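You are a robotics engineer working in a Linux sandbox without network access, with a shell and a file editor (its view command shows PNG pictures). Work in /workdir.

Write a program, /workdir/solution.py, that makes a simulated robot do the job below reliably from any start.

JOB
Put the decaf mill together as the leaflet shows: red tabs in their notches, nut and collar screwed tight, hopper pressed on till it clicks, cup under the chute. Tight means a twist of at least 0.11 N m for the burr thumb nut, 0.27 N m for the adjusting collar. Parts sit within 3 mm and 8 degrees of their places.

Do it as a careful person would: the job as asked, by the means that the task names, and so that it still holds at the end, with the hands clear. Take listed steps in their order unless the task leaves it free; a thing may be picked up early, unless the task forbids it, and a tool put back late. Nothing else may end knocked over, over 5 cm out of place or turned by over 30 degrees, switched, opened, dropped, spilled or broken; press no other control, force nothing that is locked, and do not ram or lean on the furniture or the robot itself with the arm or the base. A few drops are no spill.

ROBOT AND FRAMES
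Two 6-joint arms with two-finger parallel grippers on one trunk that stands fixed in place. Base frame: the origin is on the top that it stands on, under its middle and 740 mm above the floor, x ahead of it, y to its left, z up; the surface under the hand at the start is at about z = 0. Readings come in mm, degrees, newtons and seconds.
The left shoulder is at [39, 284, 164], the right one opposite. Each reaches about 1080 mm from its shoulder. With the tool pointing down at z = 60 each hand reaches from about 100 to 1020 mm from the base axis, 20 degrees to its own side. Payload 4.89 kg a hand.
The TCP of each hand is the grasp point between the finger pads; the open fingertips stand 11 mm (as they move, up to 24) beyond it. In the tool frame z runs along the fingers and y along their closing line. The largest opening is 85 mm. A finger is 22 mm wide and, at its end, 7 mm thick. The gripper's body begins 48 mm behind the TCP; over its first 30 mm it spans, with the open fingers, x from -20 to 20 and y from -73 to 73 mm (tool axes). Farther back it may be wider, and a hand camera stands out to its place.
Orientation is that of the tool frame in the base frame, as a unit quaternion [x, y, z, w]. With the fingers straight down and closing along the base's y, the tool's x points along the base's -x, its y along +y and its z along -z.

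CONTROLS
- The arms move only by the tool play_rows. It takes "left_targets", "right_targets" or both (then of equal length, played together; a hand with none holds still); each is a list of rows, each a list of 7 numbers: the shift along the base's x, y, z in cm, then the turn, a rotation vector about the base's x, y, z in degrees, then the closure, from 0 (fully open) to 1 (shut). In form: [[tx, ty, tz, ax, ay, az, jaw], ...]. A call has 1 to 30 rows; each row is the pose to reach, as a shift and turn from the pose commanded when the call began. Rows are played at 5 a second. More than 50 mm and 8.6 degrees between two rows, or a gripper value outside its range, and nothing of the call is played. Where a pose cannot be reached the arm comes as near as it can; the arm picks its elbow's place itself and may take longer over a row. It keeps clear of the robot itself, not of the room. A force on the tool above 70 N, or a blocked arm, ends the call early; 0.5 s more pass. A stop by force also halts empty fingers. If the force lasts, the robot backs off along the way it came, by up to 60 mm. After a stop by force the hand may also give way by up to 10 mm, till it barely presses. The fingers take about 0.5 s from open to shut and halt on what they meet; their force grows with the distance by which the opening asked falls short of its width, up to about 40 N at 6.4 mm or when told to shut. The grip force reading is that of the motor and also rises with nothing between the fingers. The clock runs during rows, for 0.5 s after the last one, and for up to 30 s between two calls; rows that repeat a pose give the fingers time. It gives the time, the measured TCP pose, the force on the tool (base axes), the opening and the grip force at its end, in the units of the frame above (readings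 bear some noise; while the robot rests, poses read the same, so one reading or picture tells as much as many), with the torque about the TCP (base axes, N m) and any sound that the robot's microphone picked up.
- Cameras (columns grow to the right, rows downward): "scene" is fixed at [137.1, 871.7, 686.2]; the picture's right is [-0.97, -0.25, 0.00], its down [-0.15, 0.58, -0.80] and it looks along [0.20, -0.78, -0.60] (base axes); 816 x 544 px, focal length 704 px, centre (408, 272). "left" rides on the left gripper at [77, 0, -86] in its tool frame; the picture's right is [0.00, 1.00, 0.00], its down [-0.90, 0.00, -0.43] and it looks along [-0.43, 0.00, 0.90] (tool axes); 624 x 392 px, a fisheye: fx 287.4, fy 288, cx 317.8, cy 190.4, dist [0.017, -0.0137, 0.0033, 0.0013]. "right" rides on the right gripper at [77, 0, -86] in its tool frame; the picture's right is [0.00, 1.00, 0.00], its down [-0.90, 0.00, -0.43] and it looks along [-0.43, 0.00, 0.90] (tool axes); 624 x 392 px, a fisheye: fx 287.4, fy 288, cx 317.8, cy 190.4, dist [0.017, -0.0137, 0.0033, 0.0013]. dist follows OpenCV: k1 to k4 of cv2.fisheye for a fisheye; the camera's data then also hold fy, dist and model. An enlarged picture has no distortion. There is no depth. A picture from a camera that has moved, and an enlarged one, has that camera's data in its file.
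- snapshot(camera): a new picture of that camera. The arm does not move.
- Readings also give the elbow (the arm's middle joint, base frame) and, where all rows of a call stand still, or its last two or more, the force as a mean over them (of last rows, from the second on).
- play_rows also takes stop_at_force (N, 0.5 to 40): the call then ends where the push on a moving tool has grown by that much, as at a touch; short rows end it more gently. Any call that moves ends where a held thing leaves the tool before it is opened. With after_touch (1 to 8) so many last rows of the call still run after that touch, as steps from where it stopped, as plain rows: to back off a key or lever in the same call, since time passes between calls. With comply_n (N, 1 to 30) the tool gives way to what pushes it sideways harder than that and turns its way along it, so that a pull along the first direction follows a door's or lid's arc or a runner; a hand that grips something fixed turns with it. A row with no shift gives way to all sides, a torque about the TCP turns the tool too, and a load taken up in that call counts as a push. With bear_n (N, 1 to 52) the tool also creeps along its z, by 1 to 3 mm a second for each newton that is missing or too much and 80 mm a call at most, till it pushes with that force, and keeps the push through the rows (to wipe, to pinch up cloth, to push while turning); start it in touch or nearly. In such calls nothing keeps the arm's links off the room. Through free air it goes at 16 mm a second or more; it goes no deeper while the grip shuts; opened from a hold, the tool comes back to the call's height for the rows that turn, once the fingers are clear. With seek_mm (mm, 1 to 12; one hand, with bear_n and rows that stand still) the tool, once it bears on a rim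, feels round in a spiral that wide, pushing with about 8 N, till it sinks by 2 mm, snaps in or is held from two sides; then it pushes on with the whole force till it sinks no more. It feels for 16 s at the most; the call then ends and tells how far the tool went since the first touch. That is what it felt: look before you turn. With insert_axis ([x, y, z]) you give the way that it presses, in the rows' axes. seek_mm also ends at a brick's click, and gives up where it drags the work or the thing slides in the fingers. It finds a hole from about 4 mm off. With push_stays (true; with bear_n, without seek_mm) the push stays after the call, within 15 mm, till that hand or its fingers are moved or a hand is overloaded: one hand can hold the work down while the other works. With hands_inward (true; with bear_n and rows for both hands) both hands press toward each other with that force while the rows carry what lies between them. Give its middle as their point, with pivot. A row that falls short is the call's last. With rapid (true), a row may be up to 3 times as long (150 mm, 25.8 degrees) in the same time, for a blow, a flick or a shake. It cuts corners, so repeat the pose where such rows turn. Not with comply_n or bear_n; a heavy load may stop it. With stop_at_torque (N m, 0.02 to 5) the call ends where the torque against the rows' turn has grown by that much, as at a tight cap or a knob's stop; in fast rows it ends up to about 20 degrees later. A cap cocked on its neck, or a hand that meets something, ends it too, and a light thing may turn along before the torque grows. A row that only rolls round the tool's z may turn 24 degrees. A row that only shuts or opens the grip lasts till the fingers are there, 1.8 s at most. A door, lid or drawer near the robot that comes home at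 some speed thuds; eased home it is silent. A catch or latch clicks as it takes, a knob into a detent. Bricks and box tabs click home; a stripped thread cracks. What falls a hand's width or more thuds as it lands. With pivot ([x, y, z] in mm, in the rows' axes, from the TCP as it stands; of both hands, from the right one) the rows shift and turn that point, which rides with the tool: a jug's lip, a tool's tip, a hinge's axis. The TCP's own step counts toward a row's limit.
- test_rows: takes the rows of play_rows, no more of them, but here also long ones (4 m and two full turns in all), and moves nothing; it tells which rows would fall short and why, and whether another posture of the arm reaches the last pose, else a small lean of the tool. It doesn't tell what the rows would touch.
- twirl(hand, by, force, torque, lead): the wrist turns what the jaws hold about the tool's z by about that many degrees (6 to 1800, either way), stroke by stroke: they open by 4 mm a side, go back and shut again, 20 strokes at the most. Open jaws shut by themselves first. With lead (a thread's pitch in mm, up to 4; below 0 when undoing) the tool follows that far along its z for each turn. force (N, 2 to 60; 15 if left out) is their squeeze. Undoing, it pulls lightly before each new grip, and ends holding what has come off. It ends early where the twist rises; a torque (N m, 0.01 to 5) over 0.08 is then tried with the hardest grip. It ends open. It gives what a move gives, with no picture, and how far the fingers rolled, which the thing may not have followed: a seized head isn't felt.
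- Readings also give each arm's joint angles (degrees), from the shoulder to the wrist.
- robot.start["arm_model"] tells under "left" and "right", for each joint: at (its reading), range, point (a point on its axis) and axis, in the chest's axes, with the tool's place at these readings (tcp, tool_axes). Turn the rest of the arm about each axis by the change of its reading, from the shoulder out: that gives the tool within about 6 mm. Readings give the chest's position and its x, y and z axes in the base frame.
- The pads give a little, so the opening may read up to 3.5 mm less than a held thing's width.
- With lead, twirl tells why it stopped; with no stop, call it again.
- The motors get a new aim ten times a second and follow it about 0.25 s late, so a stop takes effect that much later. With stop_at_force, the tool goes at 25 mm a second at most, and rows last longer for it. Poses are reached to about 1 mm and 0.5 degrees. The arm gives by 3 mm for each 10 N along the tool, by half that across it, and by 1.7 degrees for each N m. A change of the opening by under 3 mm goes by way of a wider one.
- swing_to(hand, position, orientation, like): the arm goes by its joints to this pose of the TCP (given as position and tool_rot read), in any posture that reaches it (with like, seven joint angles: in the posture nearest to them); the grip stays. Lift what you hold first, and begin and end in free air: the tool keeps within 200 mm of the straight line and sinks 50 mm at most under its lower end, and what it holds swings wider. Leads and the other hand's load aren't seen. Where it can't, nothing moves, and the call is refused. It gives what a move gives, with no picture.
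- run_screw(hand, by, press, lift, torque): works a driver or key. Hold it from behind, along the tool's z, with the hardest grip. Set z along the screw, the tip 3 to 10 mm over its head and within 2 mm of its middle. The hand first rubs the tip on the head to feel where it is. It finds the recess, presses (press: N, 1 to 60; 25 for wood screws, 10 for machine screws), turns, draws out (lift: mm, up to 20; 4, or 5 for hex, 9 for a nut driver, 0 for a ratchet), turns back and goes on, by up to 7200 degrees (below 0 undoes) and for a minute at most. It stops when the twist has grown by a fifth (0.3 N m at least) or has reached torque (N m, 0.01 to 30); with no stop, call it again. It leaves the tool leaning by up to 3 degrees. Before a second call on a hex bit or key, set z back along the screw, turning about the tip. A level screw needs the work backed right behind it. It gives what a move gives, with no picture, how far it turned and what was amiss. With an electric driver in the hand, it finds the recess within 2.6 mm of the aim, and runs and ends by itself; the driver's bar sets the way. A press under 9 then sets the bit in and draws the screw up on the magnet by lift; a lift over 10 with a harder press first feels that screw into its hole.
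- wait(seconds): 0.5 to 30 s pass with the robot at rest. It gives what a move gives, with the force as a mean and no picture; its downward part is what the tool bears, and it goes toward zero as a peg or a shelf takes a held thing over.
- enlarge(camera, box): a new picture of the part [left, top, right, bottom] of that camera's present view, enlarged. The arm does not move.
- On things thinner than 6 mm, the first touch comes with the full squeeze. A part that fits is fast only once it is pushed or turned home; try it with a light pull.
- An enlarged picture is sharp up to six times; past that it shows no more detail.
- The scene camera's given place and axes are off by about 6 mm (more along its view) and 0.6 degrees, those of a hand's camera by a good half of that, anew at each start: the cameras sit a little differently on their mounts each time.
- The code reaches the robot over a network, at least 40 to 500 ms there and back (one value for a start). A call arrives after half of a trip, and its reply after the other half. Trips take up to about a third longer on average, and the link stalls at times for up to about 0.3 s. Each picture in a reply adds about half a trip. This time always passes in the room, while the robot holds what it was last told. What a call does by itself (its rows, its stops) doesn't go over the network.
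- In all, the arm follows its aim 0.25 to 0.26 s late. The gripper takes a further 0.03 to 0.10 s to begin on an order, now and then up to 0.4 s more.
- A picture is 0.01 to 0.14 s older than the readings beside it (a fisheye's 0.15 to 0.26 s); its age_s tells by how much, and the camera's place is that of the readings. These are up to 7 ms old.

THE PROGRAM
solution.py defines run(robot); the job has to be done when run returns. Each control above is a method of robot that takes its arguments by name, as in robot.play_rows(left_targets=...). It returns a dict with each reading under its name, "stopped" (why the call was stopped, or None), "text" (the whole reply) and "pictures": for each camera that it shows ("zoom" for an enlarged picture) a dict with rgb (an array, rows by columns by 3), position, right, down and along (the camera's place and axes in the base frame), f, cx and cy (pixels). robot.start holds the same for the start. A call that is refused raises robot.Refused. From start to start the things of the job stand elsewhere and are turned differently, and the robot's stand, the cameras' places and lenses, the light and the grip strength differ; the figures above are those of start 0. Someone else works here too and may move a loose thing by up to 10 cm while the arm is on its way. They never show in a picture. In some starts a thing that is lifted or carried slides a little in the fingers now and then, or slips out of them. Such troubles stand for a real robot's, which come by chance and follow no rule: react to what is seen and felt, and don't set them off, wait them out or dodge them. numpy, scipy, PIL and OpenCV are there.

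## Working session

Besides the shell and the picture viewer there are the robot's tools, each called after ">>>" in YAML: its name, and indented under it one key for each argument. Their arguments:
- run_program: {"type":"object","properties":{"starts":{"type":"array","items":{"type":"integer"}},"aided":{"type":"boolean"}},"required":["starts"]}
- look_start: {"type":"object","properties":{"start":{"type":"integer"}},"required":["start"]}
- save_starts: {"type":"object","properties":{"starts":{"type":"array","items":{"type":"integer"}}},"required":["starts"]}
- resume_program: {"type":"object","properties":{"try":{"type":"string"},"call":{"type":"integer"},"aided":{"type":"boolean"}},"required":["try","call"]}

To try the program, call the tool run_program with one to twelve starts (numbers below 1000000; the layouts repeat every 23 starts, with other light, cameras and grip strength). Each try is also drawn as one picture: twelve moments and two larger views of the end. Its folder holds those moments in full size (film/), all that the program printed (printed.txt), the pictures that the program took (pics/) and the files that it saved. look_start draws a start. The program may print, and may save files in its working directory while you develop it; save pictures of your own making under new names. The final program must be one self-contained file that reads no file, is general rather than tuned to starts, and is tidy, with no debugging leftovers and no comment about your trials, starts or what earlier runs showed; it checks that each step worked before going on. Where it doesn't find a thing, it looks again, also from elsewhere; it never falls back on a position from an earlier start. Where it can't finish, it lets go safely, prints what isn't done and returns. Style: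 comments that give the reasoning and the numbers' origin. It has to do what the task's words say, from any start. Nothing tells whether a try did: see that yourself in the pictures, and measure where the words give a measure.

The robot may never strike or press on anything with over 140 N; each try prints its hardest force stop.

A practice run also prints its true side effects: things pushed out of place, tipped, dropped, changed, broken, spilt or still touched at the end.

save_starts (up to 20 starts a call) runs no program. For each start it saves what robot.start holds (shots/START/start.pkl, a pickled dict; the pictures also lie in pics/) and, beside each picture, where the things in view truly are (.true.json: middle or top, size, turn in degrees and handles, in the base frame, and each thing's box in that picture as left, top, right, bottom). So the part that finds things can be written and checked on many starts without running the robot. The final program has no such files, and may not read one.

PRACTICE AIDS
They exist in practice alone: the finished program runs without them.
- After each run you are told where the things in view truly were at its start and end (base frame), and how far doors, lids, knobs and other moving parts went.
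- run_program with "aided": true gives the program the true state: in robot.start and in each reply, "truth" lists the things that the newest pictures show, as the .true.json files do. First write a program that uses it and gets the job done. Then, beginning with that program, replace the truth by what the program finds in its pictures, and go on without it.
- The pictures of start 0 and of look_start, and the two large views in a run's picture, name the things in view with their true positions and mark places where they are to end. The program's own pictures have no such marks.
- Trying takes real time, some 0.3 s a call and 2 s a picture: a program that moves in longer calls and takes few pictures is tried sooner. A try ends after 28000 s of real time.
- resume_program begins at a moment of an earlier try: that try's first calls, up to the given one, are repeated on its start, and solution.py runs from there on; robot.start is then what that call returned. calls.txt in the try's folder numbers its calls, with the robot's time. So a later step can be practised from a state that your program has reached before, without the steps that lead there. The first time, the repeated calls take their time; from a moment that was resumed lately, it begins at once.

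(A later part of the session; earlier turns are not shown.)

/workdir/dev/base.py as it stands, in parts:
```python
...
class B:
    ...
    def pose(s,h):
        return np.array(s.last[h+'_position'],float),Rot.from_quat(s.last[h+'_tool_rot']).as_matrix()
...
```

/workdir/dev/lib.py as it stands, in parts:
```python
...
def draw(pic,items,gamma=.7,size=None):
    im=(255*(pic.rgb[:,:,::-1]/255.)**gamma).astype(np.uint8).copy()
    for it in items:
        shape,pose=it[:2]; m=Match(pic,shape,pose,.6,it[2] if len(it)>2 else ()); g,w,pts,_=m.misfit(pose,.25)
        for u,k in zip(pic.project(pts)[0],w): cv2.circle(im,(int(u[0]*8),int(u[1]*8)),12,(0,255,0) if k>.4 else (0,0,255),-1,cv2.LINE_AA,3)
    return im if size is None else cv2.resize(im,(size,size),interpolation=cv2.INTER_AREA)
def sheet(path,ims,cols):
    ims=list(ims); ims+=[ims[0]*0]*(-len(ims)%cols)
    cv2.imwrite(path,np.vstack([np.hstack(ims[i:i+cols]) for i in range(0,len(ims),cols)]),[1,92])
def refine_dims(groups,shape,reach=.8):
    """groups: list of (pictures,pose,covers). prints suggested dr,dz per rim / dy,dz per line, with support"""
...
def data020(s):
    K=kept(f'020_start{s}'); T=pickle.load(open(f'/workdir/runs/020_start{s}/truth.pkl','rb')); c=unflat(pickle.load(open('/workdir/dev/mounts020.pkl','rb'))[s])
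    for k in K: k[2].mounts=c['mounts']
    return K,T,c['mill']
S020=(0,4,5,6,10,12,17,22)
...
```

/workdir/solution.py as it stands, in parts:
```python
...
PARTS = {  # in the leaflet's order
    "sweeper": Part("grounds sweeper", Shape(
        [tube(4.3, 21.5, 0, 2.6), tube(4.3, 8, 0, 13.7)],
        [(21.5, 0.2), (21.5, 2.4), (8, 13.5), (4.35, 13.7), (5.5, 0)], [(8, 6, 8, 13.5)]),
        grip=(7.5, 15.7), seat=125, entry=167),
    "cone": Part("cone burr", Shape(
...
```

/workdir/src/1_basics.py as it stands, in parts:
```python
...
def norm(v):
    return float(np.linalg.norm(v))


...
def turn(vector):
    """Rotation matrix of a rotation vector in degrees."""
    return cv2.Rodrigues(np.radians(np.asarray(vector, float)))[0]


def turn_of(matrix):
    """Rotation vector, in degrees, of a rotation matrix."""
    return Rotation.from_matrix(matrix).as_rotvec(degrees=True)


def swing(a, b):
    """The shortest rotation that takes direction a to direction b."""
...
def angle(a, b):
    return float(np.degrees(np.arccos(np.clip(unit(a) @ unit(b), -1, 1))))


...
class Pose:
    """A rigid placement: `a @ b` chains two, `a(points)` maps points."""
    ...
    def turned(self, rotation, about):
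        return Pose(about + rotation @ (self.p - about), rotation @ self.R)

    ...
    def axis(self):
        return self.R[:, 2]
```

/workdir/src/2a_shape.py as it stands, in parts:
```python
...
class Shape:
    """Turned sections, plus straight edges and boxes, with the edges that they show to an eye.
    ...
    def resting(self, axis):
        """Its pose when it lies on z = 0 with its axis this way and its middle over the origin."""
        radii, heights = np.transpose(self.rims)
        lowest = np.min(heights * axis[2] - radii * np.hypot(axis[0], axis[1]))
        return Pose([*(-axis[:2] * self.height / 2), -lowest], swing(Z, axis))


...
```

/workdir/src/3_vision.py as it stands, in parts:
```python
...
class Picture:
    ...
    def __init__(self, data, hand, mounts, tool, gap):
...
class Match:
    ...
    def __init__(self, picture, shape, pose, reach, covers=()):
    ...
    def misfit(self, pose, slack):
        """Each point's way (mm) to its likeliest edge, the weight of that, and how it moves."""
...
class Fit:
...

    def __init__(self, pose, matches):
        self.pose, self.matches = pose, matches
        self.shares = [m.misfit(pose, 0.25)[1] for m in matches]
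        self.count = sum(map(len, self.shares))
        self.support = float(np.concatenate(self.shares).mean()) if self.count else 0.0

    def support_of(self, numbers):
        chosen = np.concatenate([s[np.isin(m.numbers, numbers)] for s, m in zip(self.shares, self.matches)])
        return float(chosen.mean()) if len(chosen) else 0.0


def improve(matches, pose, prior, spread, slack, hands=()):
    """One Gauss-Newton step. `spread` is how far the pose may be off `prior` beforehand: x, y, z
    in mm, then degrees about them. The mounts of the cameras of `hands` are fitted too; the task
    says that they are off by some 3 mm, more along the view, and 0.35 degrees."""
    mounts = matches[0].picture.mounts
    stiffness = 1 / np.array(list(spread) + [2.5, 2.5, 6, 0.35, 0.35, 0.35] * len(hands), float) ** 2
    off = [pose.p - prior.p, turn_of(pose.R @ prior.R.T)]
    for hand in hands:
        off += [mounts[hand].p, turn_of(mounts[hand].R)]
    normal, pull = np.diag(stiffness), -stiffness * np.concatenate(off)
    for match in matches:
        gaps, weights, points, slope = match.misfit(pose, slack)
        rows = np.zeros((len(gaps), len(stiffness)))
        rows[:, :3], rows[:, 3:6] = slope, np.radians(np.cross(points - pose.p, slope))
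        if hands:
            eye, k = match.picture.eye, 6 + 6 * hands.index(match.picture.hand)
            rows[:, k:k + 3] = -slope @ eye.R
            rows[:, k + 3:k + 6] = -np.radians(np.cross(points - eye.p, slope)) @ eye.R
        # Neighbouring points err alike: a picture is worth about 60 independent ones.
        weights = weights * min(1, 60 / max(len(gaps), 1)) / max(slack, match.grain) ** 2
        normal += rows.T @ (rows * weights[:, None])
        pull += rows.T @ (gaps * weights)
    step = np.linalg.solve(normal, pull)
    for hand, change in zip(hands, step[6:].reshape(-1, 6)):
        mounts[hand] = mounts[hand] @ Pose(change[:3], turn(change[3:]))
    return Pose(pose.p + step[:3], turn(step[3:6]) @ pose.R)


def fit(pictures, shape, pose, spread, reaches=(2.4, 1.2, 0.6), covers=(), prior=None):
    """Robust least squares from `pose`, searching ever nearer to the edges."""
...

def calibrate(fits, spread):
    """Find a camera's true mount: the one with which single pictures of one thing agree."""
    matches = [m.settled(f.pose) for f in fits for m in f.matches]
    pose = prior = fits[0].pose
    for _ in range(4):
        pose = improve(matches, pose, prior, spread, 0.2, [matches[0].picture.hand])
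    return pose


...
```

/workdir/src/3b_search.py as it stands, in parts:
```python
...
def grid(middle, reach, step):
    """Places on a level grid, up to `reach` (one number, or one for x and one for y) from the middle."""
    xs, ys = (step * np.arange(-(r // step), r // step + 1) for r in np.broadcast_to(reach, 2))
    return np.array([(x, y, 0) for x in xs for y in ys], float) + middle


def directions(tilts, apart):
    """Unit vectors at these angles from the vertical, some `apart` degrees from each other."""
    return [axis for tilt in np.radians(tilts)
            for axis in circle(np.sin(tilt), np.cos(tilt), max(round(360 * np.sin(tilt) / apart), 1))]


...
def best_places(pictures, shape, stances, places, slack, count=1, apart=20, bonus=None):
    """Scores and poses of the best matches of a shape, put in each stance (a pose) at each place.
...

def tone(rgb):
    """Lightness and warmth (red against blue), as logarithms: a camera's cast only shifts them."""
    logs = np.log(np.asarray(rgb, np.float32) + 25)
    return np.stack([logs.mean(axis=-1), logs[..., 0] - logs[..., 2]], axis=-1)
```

View /workdir/view/a.jpg

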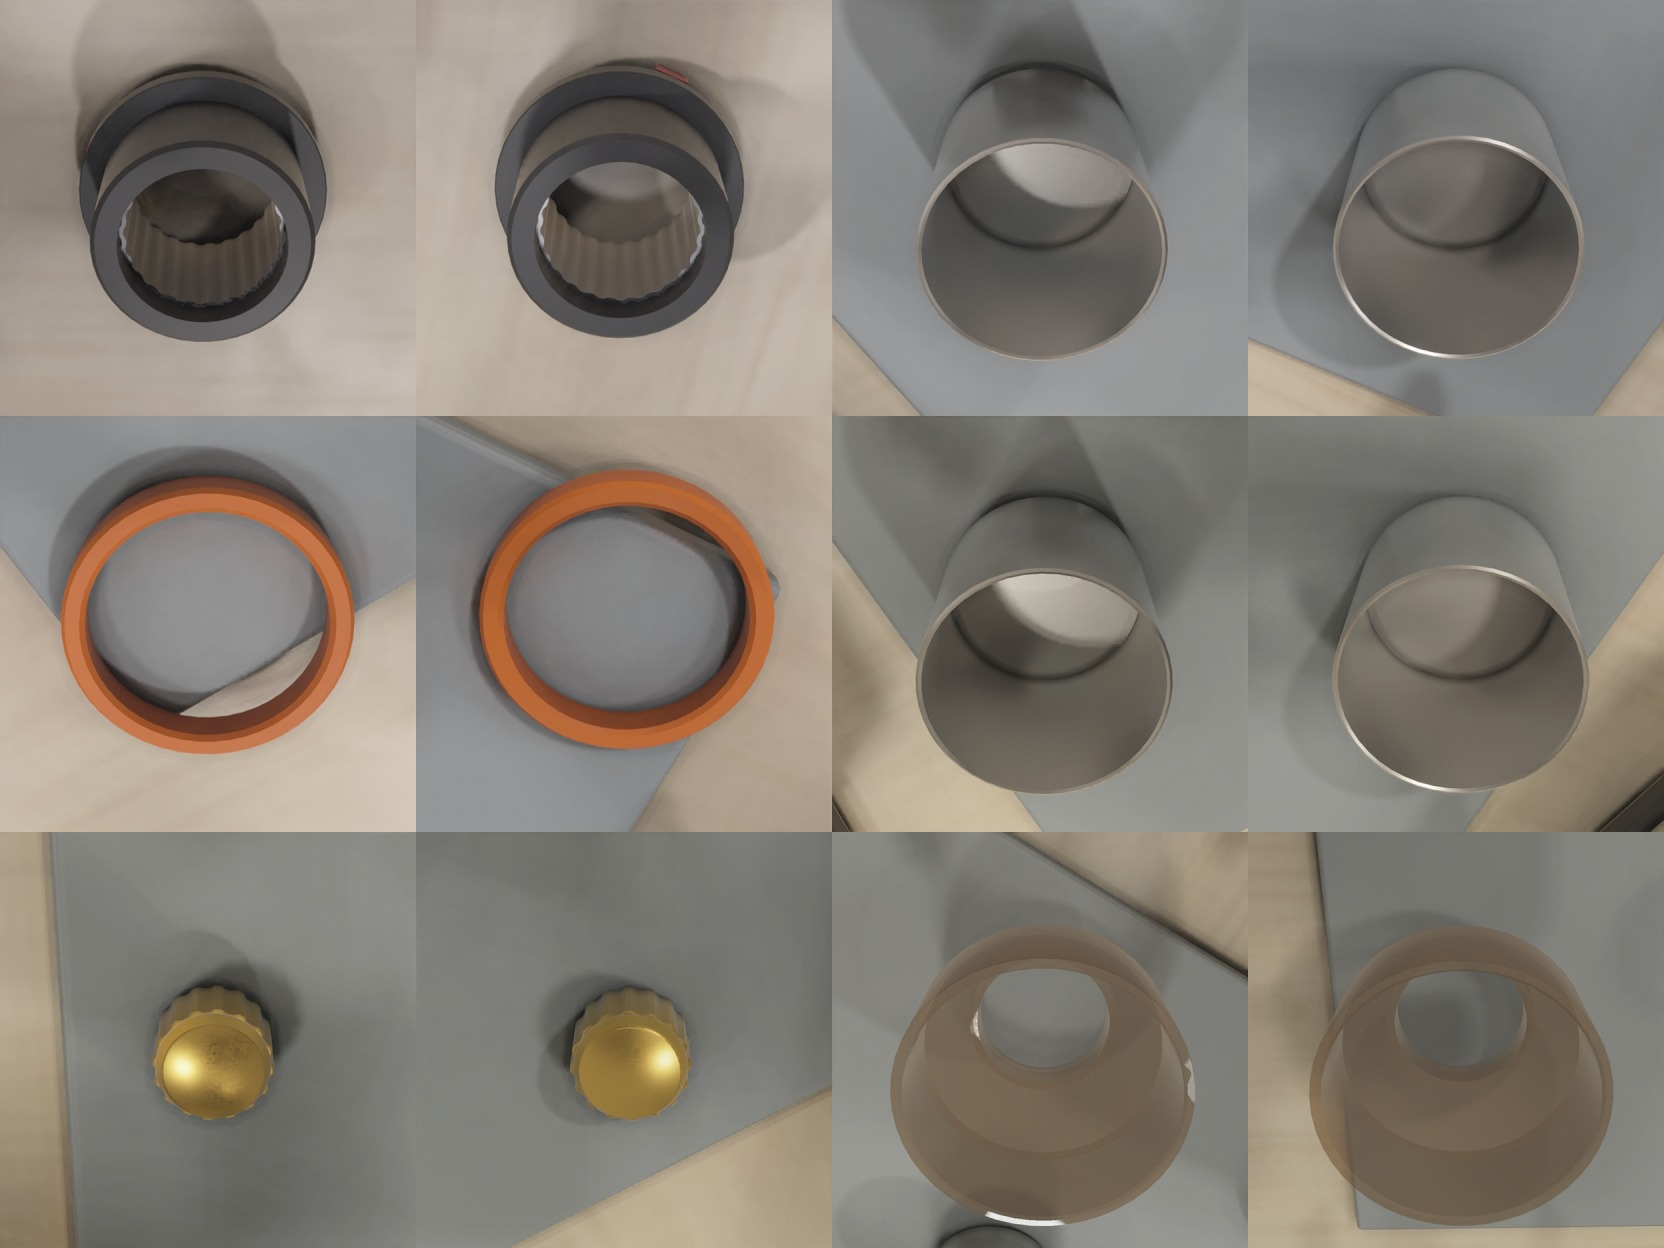

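```bash
cd /workdir && cat > dev/e3.py <<'E'
exec(open('/workdir/dev/lib.py').read())
import gc
def locate(pictures,name,guess,reach=9):
    part=PARTS[name]; shape=part.shape
    axes=[a for a in directions((0,10,20,30,90,160,180),11) if abs(a@guess.axis)>0.8]
    local=grid(guess(part.middle)*[1,1,0],reach,1.5)
    places=np.vstack([local,local+8*Z])
    rough=best_places(pictures,shape,[shape.resting(a) for a in axes],places,1.0,4,7)
    cube=np.vstack([grid(z*Z,1.5,.5) for z in (-2,-1,0,1,2)])
    fits=[]
    for _,p in rough:
        q=best_places(pictures,shape,[p],cube,.45)[0][1]
        fits.append(fit(pictures,shape,q,[2,2,2,6,6,6],(1.5,1,.6)))
    return rough,fits
merit=lambda f:f.count*(f.support-.2)
rng=np.random.default_rng(int(sys.argv[2]))
for s in S020[int(sys.argv[1])::2]:
    K,T,m=data020(s)
    for name,part in PARTS.items():
        P=[p for n,w,p,q in K if n==name and w=='table']
        if len(P)<2: continue
        for pair in (P[:2],P[1:]):
            if len(pair)<2: continue
            c=np.array(T[name]['centre']); guess=Pose(c-part.middle+rng.uniform(-5,5,3)*[1,1,0]); t=time.time()
            rough,fits=locate(pair,name,guess); dt=time.time()-t
            order=np.argsort([-merit(f) for f in fits]); b=fits[order[0]]
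            tilt=angle(b.pose.axis,Z)
            if name=='seal': tilt=min(tilt,180-tilt)
            bad=abs(tilt-T[name]['tilt'])>3 or norm(b.pose(part.middle)-c)>3.2
            flipped=max([merit(f) for f in fits if f.pose.axis@b.pose.axis<0],default=0)/merit(b)
            if bad or (flipped>.8 and name!='seal'): print(s,name.ljust(7),'BAD' if bad else '','tilt',T[name]['tilt'],'d',(b.pose(part.middle)-c).round(1),' '.join(f'[{angle(fits[k].pose.axis,Z):.0f} {fits[k].support:.2f} {merit(fits[k]):.0f} {rough[k][0]:.2f}]' for k in order),round(dt,1),flush=True)
        for p in P: p._slopes,p.fields={},{}
    del K; gc.collect()
E
(python3 dev/e3.py 0 0 > /tmp/a0.txt &  python3 dev/e3.py 1 0 > /tmp/a1.txt; wait); cat /tmp/a0.txt /tmp/a1.txt
```

```text
0 seal    BAD tilt 0 d [0.1 0.8 0.2] [3 0.52 145 0.78] [176 0.50 136 0.78] [164 0.41 96 0.74] [20 0.33 58 0.74] 1.4
0 hopper  BAD tilt 14 d [2.3 0.4 0.4] [19 0.21 8 0.43] [18 0.16 -44 0.33] [1 0.13 -79 0.33] [161 0.12 -87 0.31] 1.2
0 hopper  BAD tilt 14 d [2.6 0.3 0. ] [18 0.20 4 0.44] [19 0.14 -60 0.31] [160 0.12 -82 0.32] [1 0.12 -91 0.32] 1.0
5 seal    BAD tilt 0 d [-0.5  0.5 -0.2] [3 0.50 135 0.80] [176 0.50 134 0.80] [18 0.37 79 0.68] [164 0.36 74 0.69] 0.6
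10 nut     BAD tilt 180 d [ 0.   0.4 -0.5] [177 0.64 91 0.64] [178 0.63 90 0.72] [172 0.56 72 0.62] [7 0.44 69 0.62] 0.7
17 ring     tilt 21 d [0.9 0.6 1.5] [20 0.59 198 0.67] [159 0.53 181 0.63] [159 0.37 93 0.60] [9 0.33 66 0.59] 0.9
17 hopper  BAD tilt 17 d [ 1.6 -2.1  1.9] [19 0.25 50 0.42] [11 0.16 -40 0.37] [11 0.16 -49 0.29] [161 0.12 -93 0.31] 1.8
17 hopper  BAD tilt 17 d [ 2.  -1.9  1.6] [19 0.22 23 0.35] [12 0.15 -56 0.29] [11 0.12 -87 0.27] [20 0.12 -91 0.28] 1.3
4 seal    BAD tilt 12 d [-0.  -1.3  0.5] [9 0.52 143 0.77] [165 0.49 134 0.72] [173 0.45 112 0.74] [7 0.43 103 0.73] 0.9
6 nut     BAD tilt 0 d [-0.3  0.6  0.9] [4 0.51 92 0.56] [4 0.51 90 0.58] [19 0.41 56 0.52] [157 0.36 33 0.52] 1.1
12 seal    BAD tilt 0 d [-2.4  0.5  0.2] [177 0.55 159 0.79] [3 0.54 151 0.79] [10 0.42 98 0.77] [168 0.41 94 0.77] 1.4
12 hopper  BAD tilt 14 d [ 1.5 -2.2  0.6] [19 0.20 -3 0.37] [19 0.16 -46 0.39] [11 0.16 -46 0.29] [10 0.14 -65 0.28] 2.4
12 hopper  BAD tilt 14 d [ 2.  -1.8  0.2] [18 0.16 -46 0.31] [18 0.14 -64 0.35] [11 0.14 -64 0.29] [11 0.14 -69 0.32] 2.6
22 ring    BAD tilt 0 d [ 1.5 -0.4  0.6] [179 0.42 123 0.63] [0 0.32 60 0.72] [161 0.25 30 0.59] [21 0.26 28 0.58] 1.6
22 lid      tilt 0 d [ 1.1 -0.6 -1.2] [0 0.45 108 0.74] [179 0.41 104 0.60] [160 0.24 23 0.53] [165 0.23 14 0.53] 1.3
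```

```bash
cd /workdir && cat > dev/e4.py <<'E'
exec(open('/workdir/dev/lib.py').read())
ims=[]
for s,name,sl in ((22,'ring',slice(1,3)),(12,'ring',slice(0,2)),(0,'hopper',slice(0,2))):
    K,T,m=data020(s); part=PARTS[name]; shape=part.shape
    P=[p for n,w,p,q in K if n==name and w=='table'][sl]
    c=np.array(T[name]['centre'])
    axes=directions((0,10,20,30),11)
    for trial in range(3):
        local=grid(c*[1,1,0]+[trial*.5,trial*.5,0],9,1.5)
        sc,p=best_places(P,shape,[shape.resting(a) for a in axes],np.vstack([local,local+8*Z]),1.0,4,7)[0]
        print(s,name,round(sc,2),p(part.middle)-c,angle(p.axis,Z))
        for reaches in ((3,2,1,.6),(2.4,1.2,.6),(1.5,1,.6),(1,.6)):
            f=fit(P,shape,p,[3,3,2,6,6,6],reaches); print('    ',reaches,f.pose(part.middle)-c,round(angle(f.pose.axis,Z),1),round(f.support,2))
    for q in P: ims.append(draw(q,[(shape,f.pose)],size=500))
sheet('view/a.jpg',ims,3)
E
python3 dev/e4.py
```

```text
22 ring 0.74 [ 1.5  0.  -0.2] 0.00011459665254114654
     (3, 2, 1, 0.6) [ 1.34 -0.33  0.46] 0.1 0.64
     (2.4, 1.2, 0.6) [ 1.33 -0.34  0.49] 0.1 0.64
     (1.5, 1, 0.6) [ 1.34 -0.33  0.45] 0.1 0.64
     (1, 0.6) [ 1.33 -0.34  0.47] 0.1 0.64
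22 ring 0.72 [ 2.  -1.  -0.2] 0.00011459665254114654
     (3, 2, 1, 0.6) [ 1.36 -0.32  0.44] 0.1 0.64
     (2.4, 1.2, 0.6) [ 1.34 -0.33  0.46] 0.1 0.59
     (1.5, 1, 0.6) [ 1.34 -0.35  0.49] 0.1 0.5
     (1, 0.6) [ 1.33 -0.36  0.48] 0.1 0.63
22 ring 0.74 [ 1.  -0.5 -0.2] 0.00011459665254114654
     (3, 2, 1, 0.6) [ 1.33 -0.34  0.49] 0.1 0.66
     (2.4, 1.2, 0.6) [ 1.39 -0.32  0.43] 0.2 0.26
     (1.5, 1, 0.6) [ 1.31 -0.35  0.51] 0.1 0.59
     (1, 0.6) [ 1.29 -0.36  0.53] 0.1 0.65
12 ring 0.74 [-1.5  0.  -0.2] 0.00011459665254114654
     (3, 2, 1, 0.6) [-0.71 -0.19  0.84] 0.3 0.31
     (2.4, 1.2, 0.6) [-0.71 -0.16  0.88] 0.3 0.2
     (1.5, 1, 0.6) [-0.7  -0.15  0.88] 0.3 0.63
     (1, 0.6) [-0.78 -0.12  0.89] 0.2 0.61
12 ring 0.75 [-1.  -1.  -0.2] 0.00011459665254114654
     (3, 2, 1, 0.6) [-0.68 -0.13  1.02] 0.5 0.63
     (2.4, 1.2, 0.6) [-0.71 -0.16  0.98] 0.5 0.64
     (1.5, 1, 0.6) [-0.66 -0.25  0.64] 0.5 0.27
     (1, 0.6) [-0.73 -0.41  0.46] 0.5 0.26
12 ring 0.75 [-0.5 -0.5 -0.2] 0.00011459665254114654
     (3, 2, 1, 0.6) [-0.7  -0.15  0.89] 0.3 0.64
     (2.4, 1.2, 0.6) [-0.68 -0.13  1.02] 0.5 0.64
     (1.5, 1, 0.6) [-0.71 -0.26  0.57] 0.5 0.26
     (1, 0.6) [-0.63 -0.16  0.97] 0.5 0.64
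0 hopper 0.43 [-1.5   1.5  -1.28] 10.000000000592284
     (3, 2, 1, 0.6) [-0.64  1.28 -0.29] 11.7 0.19
     (2.4, 1.2, 0.6) [-1.34  1.18 -0.32] 10.6 0.17
     (1.5, 1, 0.6) [-1.66  0.95 -0.2 ] 9.9 0.18
     (1, 0.6) [-1.4   1.36 -1.1 ] 10.7 0.16
0 hopper 0.43 [-1.    0.5  -1.28] 10.000000000592284
     (3, 2, 1, 0.6) [-0.28  0.54  0.43] 13.0 0.21
     (2.4, 1.2, 0.6) [-0.85  0.93 -0.5 ] 11.5 0.18
     (1.5, 1, 0.6) [-1.4   0.57 -0.32] 10.3 0.17
     (1, 0.6) [-1.06  0.5  -0.9 ] 10.5 0.16
0 hopper 0.44 [-0.5   1.   -1.28] 10.000000000592284
     (3, 2, 1, 0.6) [-0.25  0.64  0.68] 13.3 0.23
     (2.4, 1.2, 0.6) [-0.39  0.9   0.03] 12.3 0.21
     (1.5, 1, 0.6) [-0.53  1.13 -0.43] 11.8 0.19
     (1, 0.6) [-0.77  1.07 -0.86] 10.5 0.16
```

View /workdir/view/a.jpg

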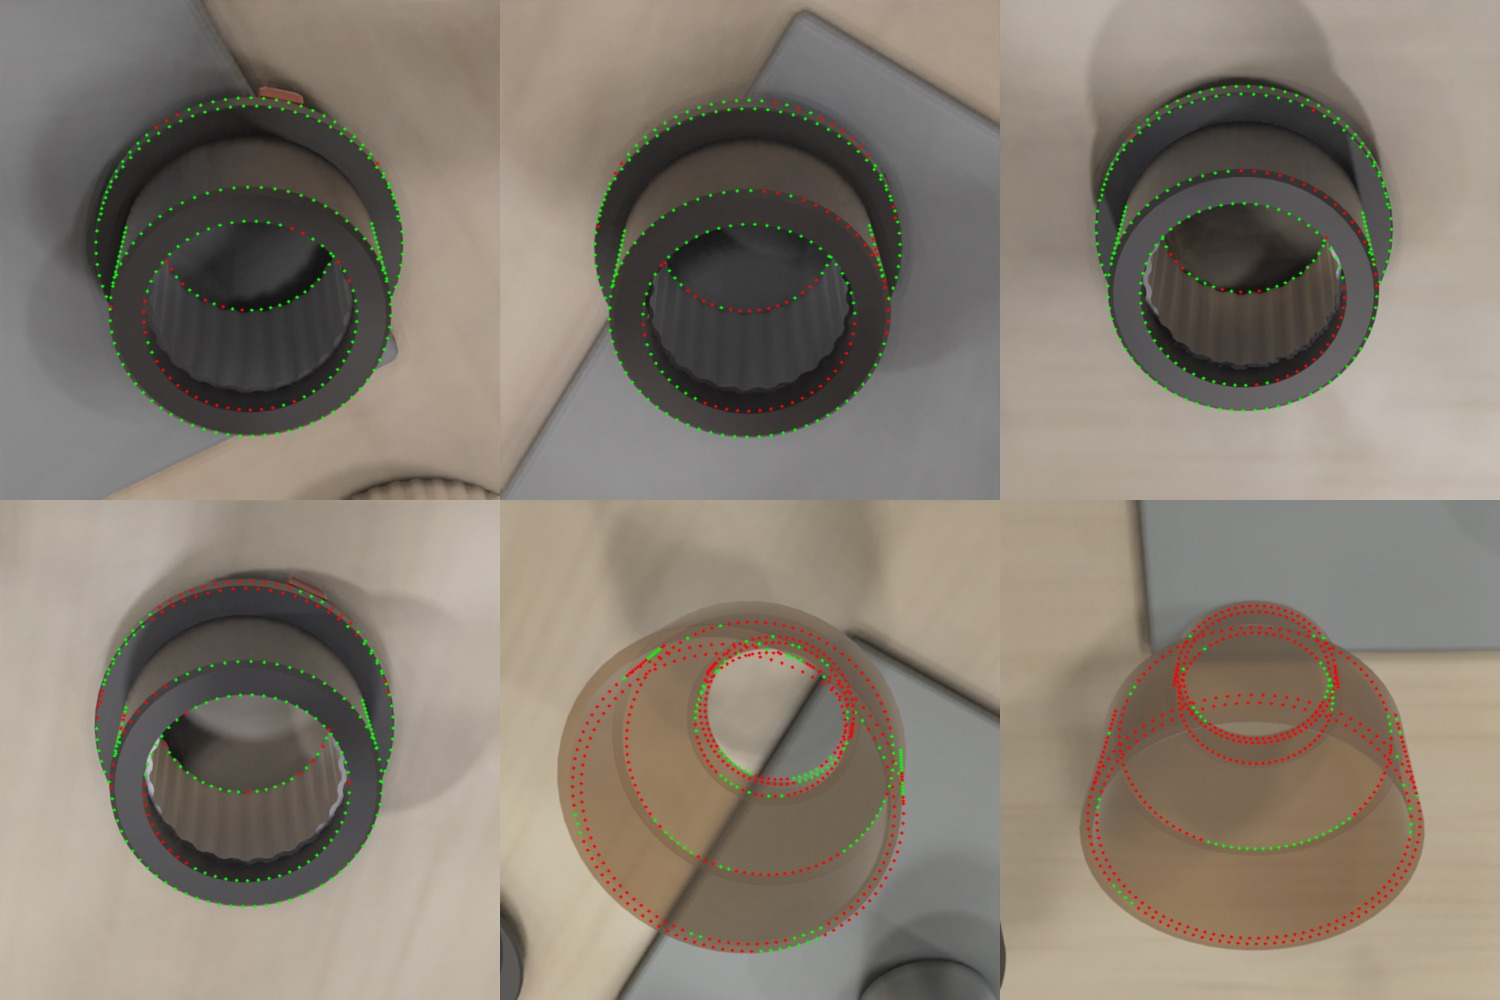

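```bash
cd /workdir && python3 - <<'E'
import re
p='src/3_vision.py'; s=open(p).read()
s=s.replace('''    """One Gauss-Newton step. `spread` is how far the pose may be off `prior` beforehand: x, y, z
    in mm, then degrees about them. The mounts of the cameras of `hands` are fitted too; the task
    says that they are off by some 3 mm, more along the view, and 0.35 degrees."""
    mounts = matches[0].picture.mounts
    stiffness = 1 / np.array(list(spread) + [2.5, 2.5, 6, 0.35, 0.35, 0.35] * len(hands), float) ** 2
    off = [pose.p - prior.p, turn_of(pose.R @ prior.R.T)]
    for hand in hands:
        off += [mounts[hand].p, turn_of(mounts[hand].R)]
    normal, pull = np.diag(stiffness), -stiffness * np.concatenate(off)
    for match in matches:
        gaps, weights, points, slope = match.misfit(pose, slack)
        rows = np.zeros((len(gaps), len(stiffness)))
        rows[:, :3], rows[:, 3:6] = slope, np.radians(np.cross(points - pose.p, slope))
        if hands:
            eye, k = match.picture.eye, 6 + 6 * hands.index(match.picture.hand)
            rows[:, k:k + 3] = -slope @ eye.R
            rows[:, k + 3:k + 6] = -np.radians(np.cross(points - eye.p, slope)) @ eye.R
''','''    """One Gauss-Newton step. `spread` is how far the pose may be off `prior` beforehand: mm along
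    its own x, y, z, then degrees about them. With `with_mount` the camera's mount is fitted too;
    the task says that it is off by some 3 mm, more along the view, and 0.35 degrees."""
    mounts, hand = matches[0].picture.mounts, matches[0].picture.hand
    stiffness = 1 / np.array([*spread, 2.5, 2.5, 6, 0.35, 0.35, 0.35], float) ** 2
    off = [(pose.p - prior.p) @ pose.R, turn_of(prior.R.T @ pose.R), mounts[hand].p, turn_of(mounts[hand].R)]
    normal, pull = np.diag(stiffness), -stiffness * np.concatenate(off)
    for match in matches:
        gaps, weights, points, slope = match.misfit(pose, slack)
        rows = np.hstack([sign * way @ frame.R for frame, sign in ((pose, 1), (match.picture.eye, -with_mount))
                          for way in (slope, np.radians(np.cross(points - frame.p, slope)))])
''').replace("slack, hands=()):","slack, with_mount=False):").replace('''    for hand, change in zip(hands, step[6:].reshape(-1, 6)):
        mounts[hand] = mounts[hand] @ Pose(change[:3], turn(change[3:]))
    return Pose(pose.p + step[:3], turn(step[3:6]) @ pose.R)
''','''    if with_mount:
        mounts[hand] = mounts[hand] @ Pose(step[6:9], turn(step[9:]))
    return pose @ Pose(step[:3], turn(step[3:6]))
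''')
s=s[:s.index("def calibrate(fits")].rstrip()+"\n\n\n"
s=s.replace('''    def __init__(self, pose, matches):
        self.pose, self.matches = pose, matches
        self.shares = [m.misfit(pose, 0.25)[1] for m in matches]
        self.count = sum(map(len, self.shares))
        self.support = float(np.concatenate(self.shares).mean()) if self.count else 0.0

    def support_of(self, numbers):
        chosen = np.concatenate([s[np.isin(m.numbers, numbers)] for s, m in zip(self.shares, self.matches)])
        return float(chosen.mean()) if len(chosen) else 0.0
''','''    def __init__(self, pose, matches):
        self.pose, self.matches = pose, matches
        shares = np.concatenate([m.misfit(pose, 0.25)[1] for m in matches])
        self.support = float(shares.sum() / (len(shares) + 5))
        self.merit = float(np.sum(shares - 0.2))  # to rank poses by: 0.2 is what chance gives
''')
open(p,'w').write(s)
p='src/3b_search.py'; s=open(p).read().lstrip('\n')
s=s.replace('''def tone(rgb):''','''def pin_down(pictures, shape, pose, spread=(2, 2, 2, 5, 5, 0.01), covers=()):
    """From a match that is some 2 mm and 7 degrees off to a close fit."""
    middle = pose(Z * shape.height / 2)
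    stances = [pose.turned(pose.R @ swing(Z, axis) @ pose.R.T, middle) for axis in directions((0, 3.5, 7), 3.6)]
    cube = np.vstack([grid(z * Z, 2.1, 1) for z in (-1.5, 0, 1.5)])
    return fit(pictures, shape, best_places(pictures, shape, stances, cube, 0.65)[0][1], spread, covers=covers)


def tone(rgb):''')
open(p,'w').write(s)
E
cat > dev/e3.py <<'E'
exec(open('/workdir/dev/lib.py').read())
import gc
def locate(pictures,name,guess,reach=9):
    part=PARTS[name]; shape=part.shape
    axes=[a for a in directions((0,10,20,30,90,160,180),11) if abs(a@guess.axis)>0.8]
    local=grid(guess(part.middle)*[1,1,0],reach,1.5)
    places=np.vstack([local,local+8*Z])
    rough=best_places(pictures,shape,[shape.resting(a) for a in axes],places,1.0,4,7)
    return rough,[pin_down(pictures,shape,p) for _,p in rough]
merit=lambda f:f.merit
rng=np.random.default_rng(int(sys.argv[2])); sup={}
for s in S020[int(sys.argv[1])::2]:
    K,T,m=data020(s)
    for name,part in PARTS.items():
        P=[p for n,w,p,q in K if n==name and w=='table']
        if len(P)<2: continue
        for pair in (P[:2],P[1:]):
            if len(pair)<2: continue
            c=np.array(T[name]['centre']); guess=Pose(c-part.middle+rng.uniform(-5,5,3)*[1,1,0]); t=time.time()
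            rough,fits=locate(pair,name,guess); dt=time.time()-t
            order=np.argsort([-merit(f) for f in fits]); b=fits[order[0]]
            tilt=angle(b.pose.axis,Z); sup.setdefault(name,[]).append(round(b.support,2))
            if name=='seal': tilt=min(tilt,180-tilt)
            bad=abs(tilt-T[name]['tilt'])>3 or norm(b.pose(part.middle)-c)>3.2
            flipped=max([merit(f) for f in fits if f.pose.axis@b.pose.axis<0],default=0)/merit(b)
            if bad or (flipped>.8 and name!='seal'): print(s,name.ljust(7),'BAD' if bad else '','tilt',T[name]['tilt'],'d',(b.pose(part.middle)-c).round(1),' '.join(f'[{angle(fits[k].pose.axis,Z):.0f} {fits[k].support:.2f} {merit(fits[k]):.0f} {rough[k][0]:.2f}]' for k in order),round(dt,1),flush=True)
        for p in P: p._slopes,p.fields={},{}
    del K; gc.collect()
print(sup)
E
(python3 dev/e3.py 0 0 > /tmp/a0.txt &  python3 dev/e3.py 1 0 > /tmp/a1.txt; wait); cat /tmp/a0.txt /tmp/a1.txt
```

```text
0 seal    BAD tilt 0 d [ 0.4  1.4 -0.3] [3 0.54 157 0.78] [3 0.54 156 0.75] [176 0.51 143 0.78] [175 0.46 118 0.74] 1.6
5 seal    BAD tilt 0 d [-0.1  0.7 -0.1] [4 0.53 153 0.79] [177 0.52 149 0.79] [164 0.40 90 0.67] [16 0.39 84 0.66] 3.1
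5 seal    BAD tilt 0 d [-0.6  0.1 -0.1] [4 0.53 150 0.80] [176 0.50 140 0.80] [168 0.41 95 0.69] [13 0.40 90 0.68] 2.2
5 hopper  BAD tilt 0 d [-0.9 -0.6  3.8] [2 0.25 57 0.36] [0 0.24 49 0.49] [10 0.17 -36 0.36] [18 0.13 -78 0.31] 3.5
10 nut     BAD tilt 180 d [ 0.   0.5 -0.5] [177 0.55 78 0.69] [176 0.55 78 0.63] [176 0.55 75 0.62] [177 0.55 75 0.63] 1.1
10 nut     BAD tilt 180 d [ 0.1  0.4 -0.6] [177 0.63 93 0.64] [179 0.62 91 0.72] [177 0.62 89 0.62] [12 0.39 56 0.62] 0.9
10 seal    BAD tilt 0 d [-0.8  0.8  0. ] [4 0.56 163 0.80] [176 0.55 161 0.80] [4 0.53 151 0.76] [176 0.51 145 0.76] 1.0
10 seal    BAD tilt 0 d [-0.7  1.2  0.7] [4 0.57 168 0.79] [176 0.54 157 0.79] [175 0.53 153 0.77] [6 0.49 132 0.76] 0.9
17 hopper  BAD tilt 17 d [ 1.4 -0.4  3.9] [16 0.23 39 0.29] [16 0.23 36 0.35] [16 0.16 -46 0.27] [18 0.16 -47 0.28] 1.8
{'sweeper': [0.76, 0.76, 0.71, 0.78, 0.77, 0.79, 0.8, 0.73], 'nut': [0.6, 0.6, 0.59, 0.56, 0.55, 0.63, 0.56, 0.59], 'ring': [0.64, 0.7, 0.69, 0.61, 0.64, 0.69, 0.65, 0.79], 'collar': [0.7, 0.77, 0.73, 0.75, 0.7, 0.7, 0.8, 0.72], 'seal': [0.54, 0.54, 0.53, 0.53, 0.56, 0.57, 0.62, 0.57], 'hopper': [0.23, 0.24, 0.29, 0.25, 0.28, 0.21, 0.28, 0.23], 'lid': [0.64, 0.56, 0.71, 0.73, 0.65, 0.66, 0.71], 'cup': [0.57, 0.53, 0.63, 0.68, 0.61, 0.69, 0.63], 'cone': [0.57, 0.56, 0.64, 0.62, 0.6, 0.66]}
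4 seal    BAD tilt 12 d [-0.1 -1.2  0.6] [8 0.54 154 0.77] [172 0.50 139 0.74] [170 0.49 135 0.72] [8 0.44 112 0.73] 2.4
12 seal    BAD tilt 0 d [-2.3 -0.3  0.6] [4 0.56 166 0.79] [176 0.52 149 0.76] [176 0.52 147 0.79] [9 0.45 116 0.76] 1.0
12 seal    BAD tilt 0 d [-2.6  0.5  0.2] [3 0.60 183 0.79] [4 0.60 181 0.77] [176 0.56 164 0.79] [176 0.55 162 0.77] 0.9
22 seal    BAD tilt 0 d [ 0.7 -0.2  1.1] [177 0.57 171 0.76] [3 0.57 169 0.77] [176 0.55 160 0.74] [5 0.51 144 0.75] 2.1
22 seal    BAD tilt 0 d [1.  0.2 1.1] [3 0.58 173 0.77] [176 0.50 141 0.76] [176 0.50 138 0.74] [6 0.50 135 0.74] 1.8
{'sweeper': [0.71, 0.72, 0.74, 0.83, 0.71, 0.7], 'cone': [0.62, 0.62, 0.61, 0.62, 0.62, 0.53, 0.64, 0.46], 'nut': [0.59, 0.57, 0.5, 0.56, 0.61, 0.61, 0.59, 0.59], 'ring': [0.6, 0.58, 0.68, 0.49, 0.64, 0.83, 0.68, 0.66], 'collar': [0.69, 0.68, 0.64, 0.65, 0.72, 0.62, 0.63], 'seal': [0.64, 0.54, 0.58, 0.6, 0.56, 0.6, 0.57, 0.58], 'hopper': [0.32, 0.3, 0.24, 0.29, 0.27, 0.26, 0.29, 0.29], 'lid': [0.75, 0.74, 0.66, 0.58, 0.7, 0.63, 0.69, 0.69], 'cup': [0.56, 0.67, 0.58, 0.65, 0.6, 0.62, 0.66, 0.65]}
```

```bash
cd /workdir && cat > dev/e5.py <<'E'
exec(open('/workdir/dev/lib.py').read())
def mk(ro=26.9,z1=7.6,z2=1.0,rt=26,ri=23,h=8.8,rj=22.1,z3=7.8,z4=1.0):
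    return Shape([[(rj,z4),(ri,0),(rt,0),(ro,z2),(ro,z1),(rt,h),(ri,h),(rj,z3)]],[(ro,z1),(ro,z2),(rt,h),(ri,h),(rj,z3),(rj,z4)],[(ro,z2,ro,z1)])
G=[];ims=[]
for s in (0,5,10,22,12):
    K,T,m=data020(s); P=[p for n,w,p,q in K if n=='seal' and w=='table']; del K
    c=np.array(T['seal']['centre']); S=mk()
    p=best_places(P,S,[Pose()],grid(c*[1,1,0]+Z*(8 if c[2]>9 else 0),5,.7),.7)[0][1]
    f=fit(P,S,p,[2,2,1.5,.01,.01,.01]); G.append((P,f.pose,())); print(f.support,f.pose.p)
refine_dims(G,S,.8)
for P,pose,_ in G[:3]:
    for p in P[:2]:
        im=draw(p,[(S,pose)]); ims.append(cv2.resize(im[90:-30,200:-100],None,fx=1.6,fy=1.6))
sheet('view/a.jpg',ims,3)
E
python3 dev/e5.py
```

```text
0.40949193717165605 [ 222.85 -145.      9.19]
0.39431068137420694 [191.51   6.5    1.12]
0.43180504051442764 [ 411.27 -305.03    8.99]
0.3796696023300384 [ 433.78 -253.83    9.44]
0.46724470569370674 [ 135.87 -124.56    9.94]
0 (26.9, 7.6) n 1155 sup 0.48 d [ 0.08 -0.17]
1 (26.9, 1.0) n 515 sup 0.37 d [0.09 0.63]
2 (26, 8.8) n 1140 sup 0.25 d [ 0.2  -0.13]
3 (23, 8.8) n 1050 sup 0.44 d [0.01 0.07]
4 (22.1, 7.8) n 1020 sup 0.42 d [0.08 0.02]
5 (22.1, 1.0) n 605 sup 0.56 d [ 0.18 -0.36]
6 (26.9, 1.0, 26.9, 7.6) n 90 sup 0.45 d [ 0.1 -0. ]
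```

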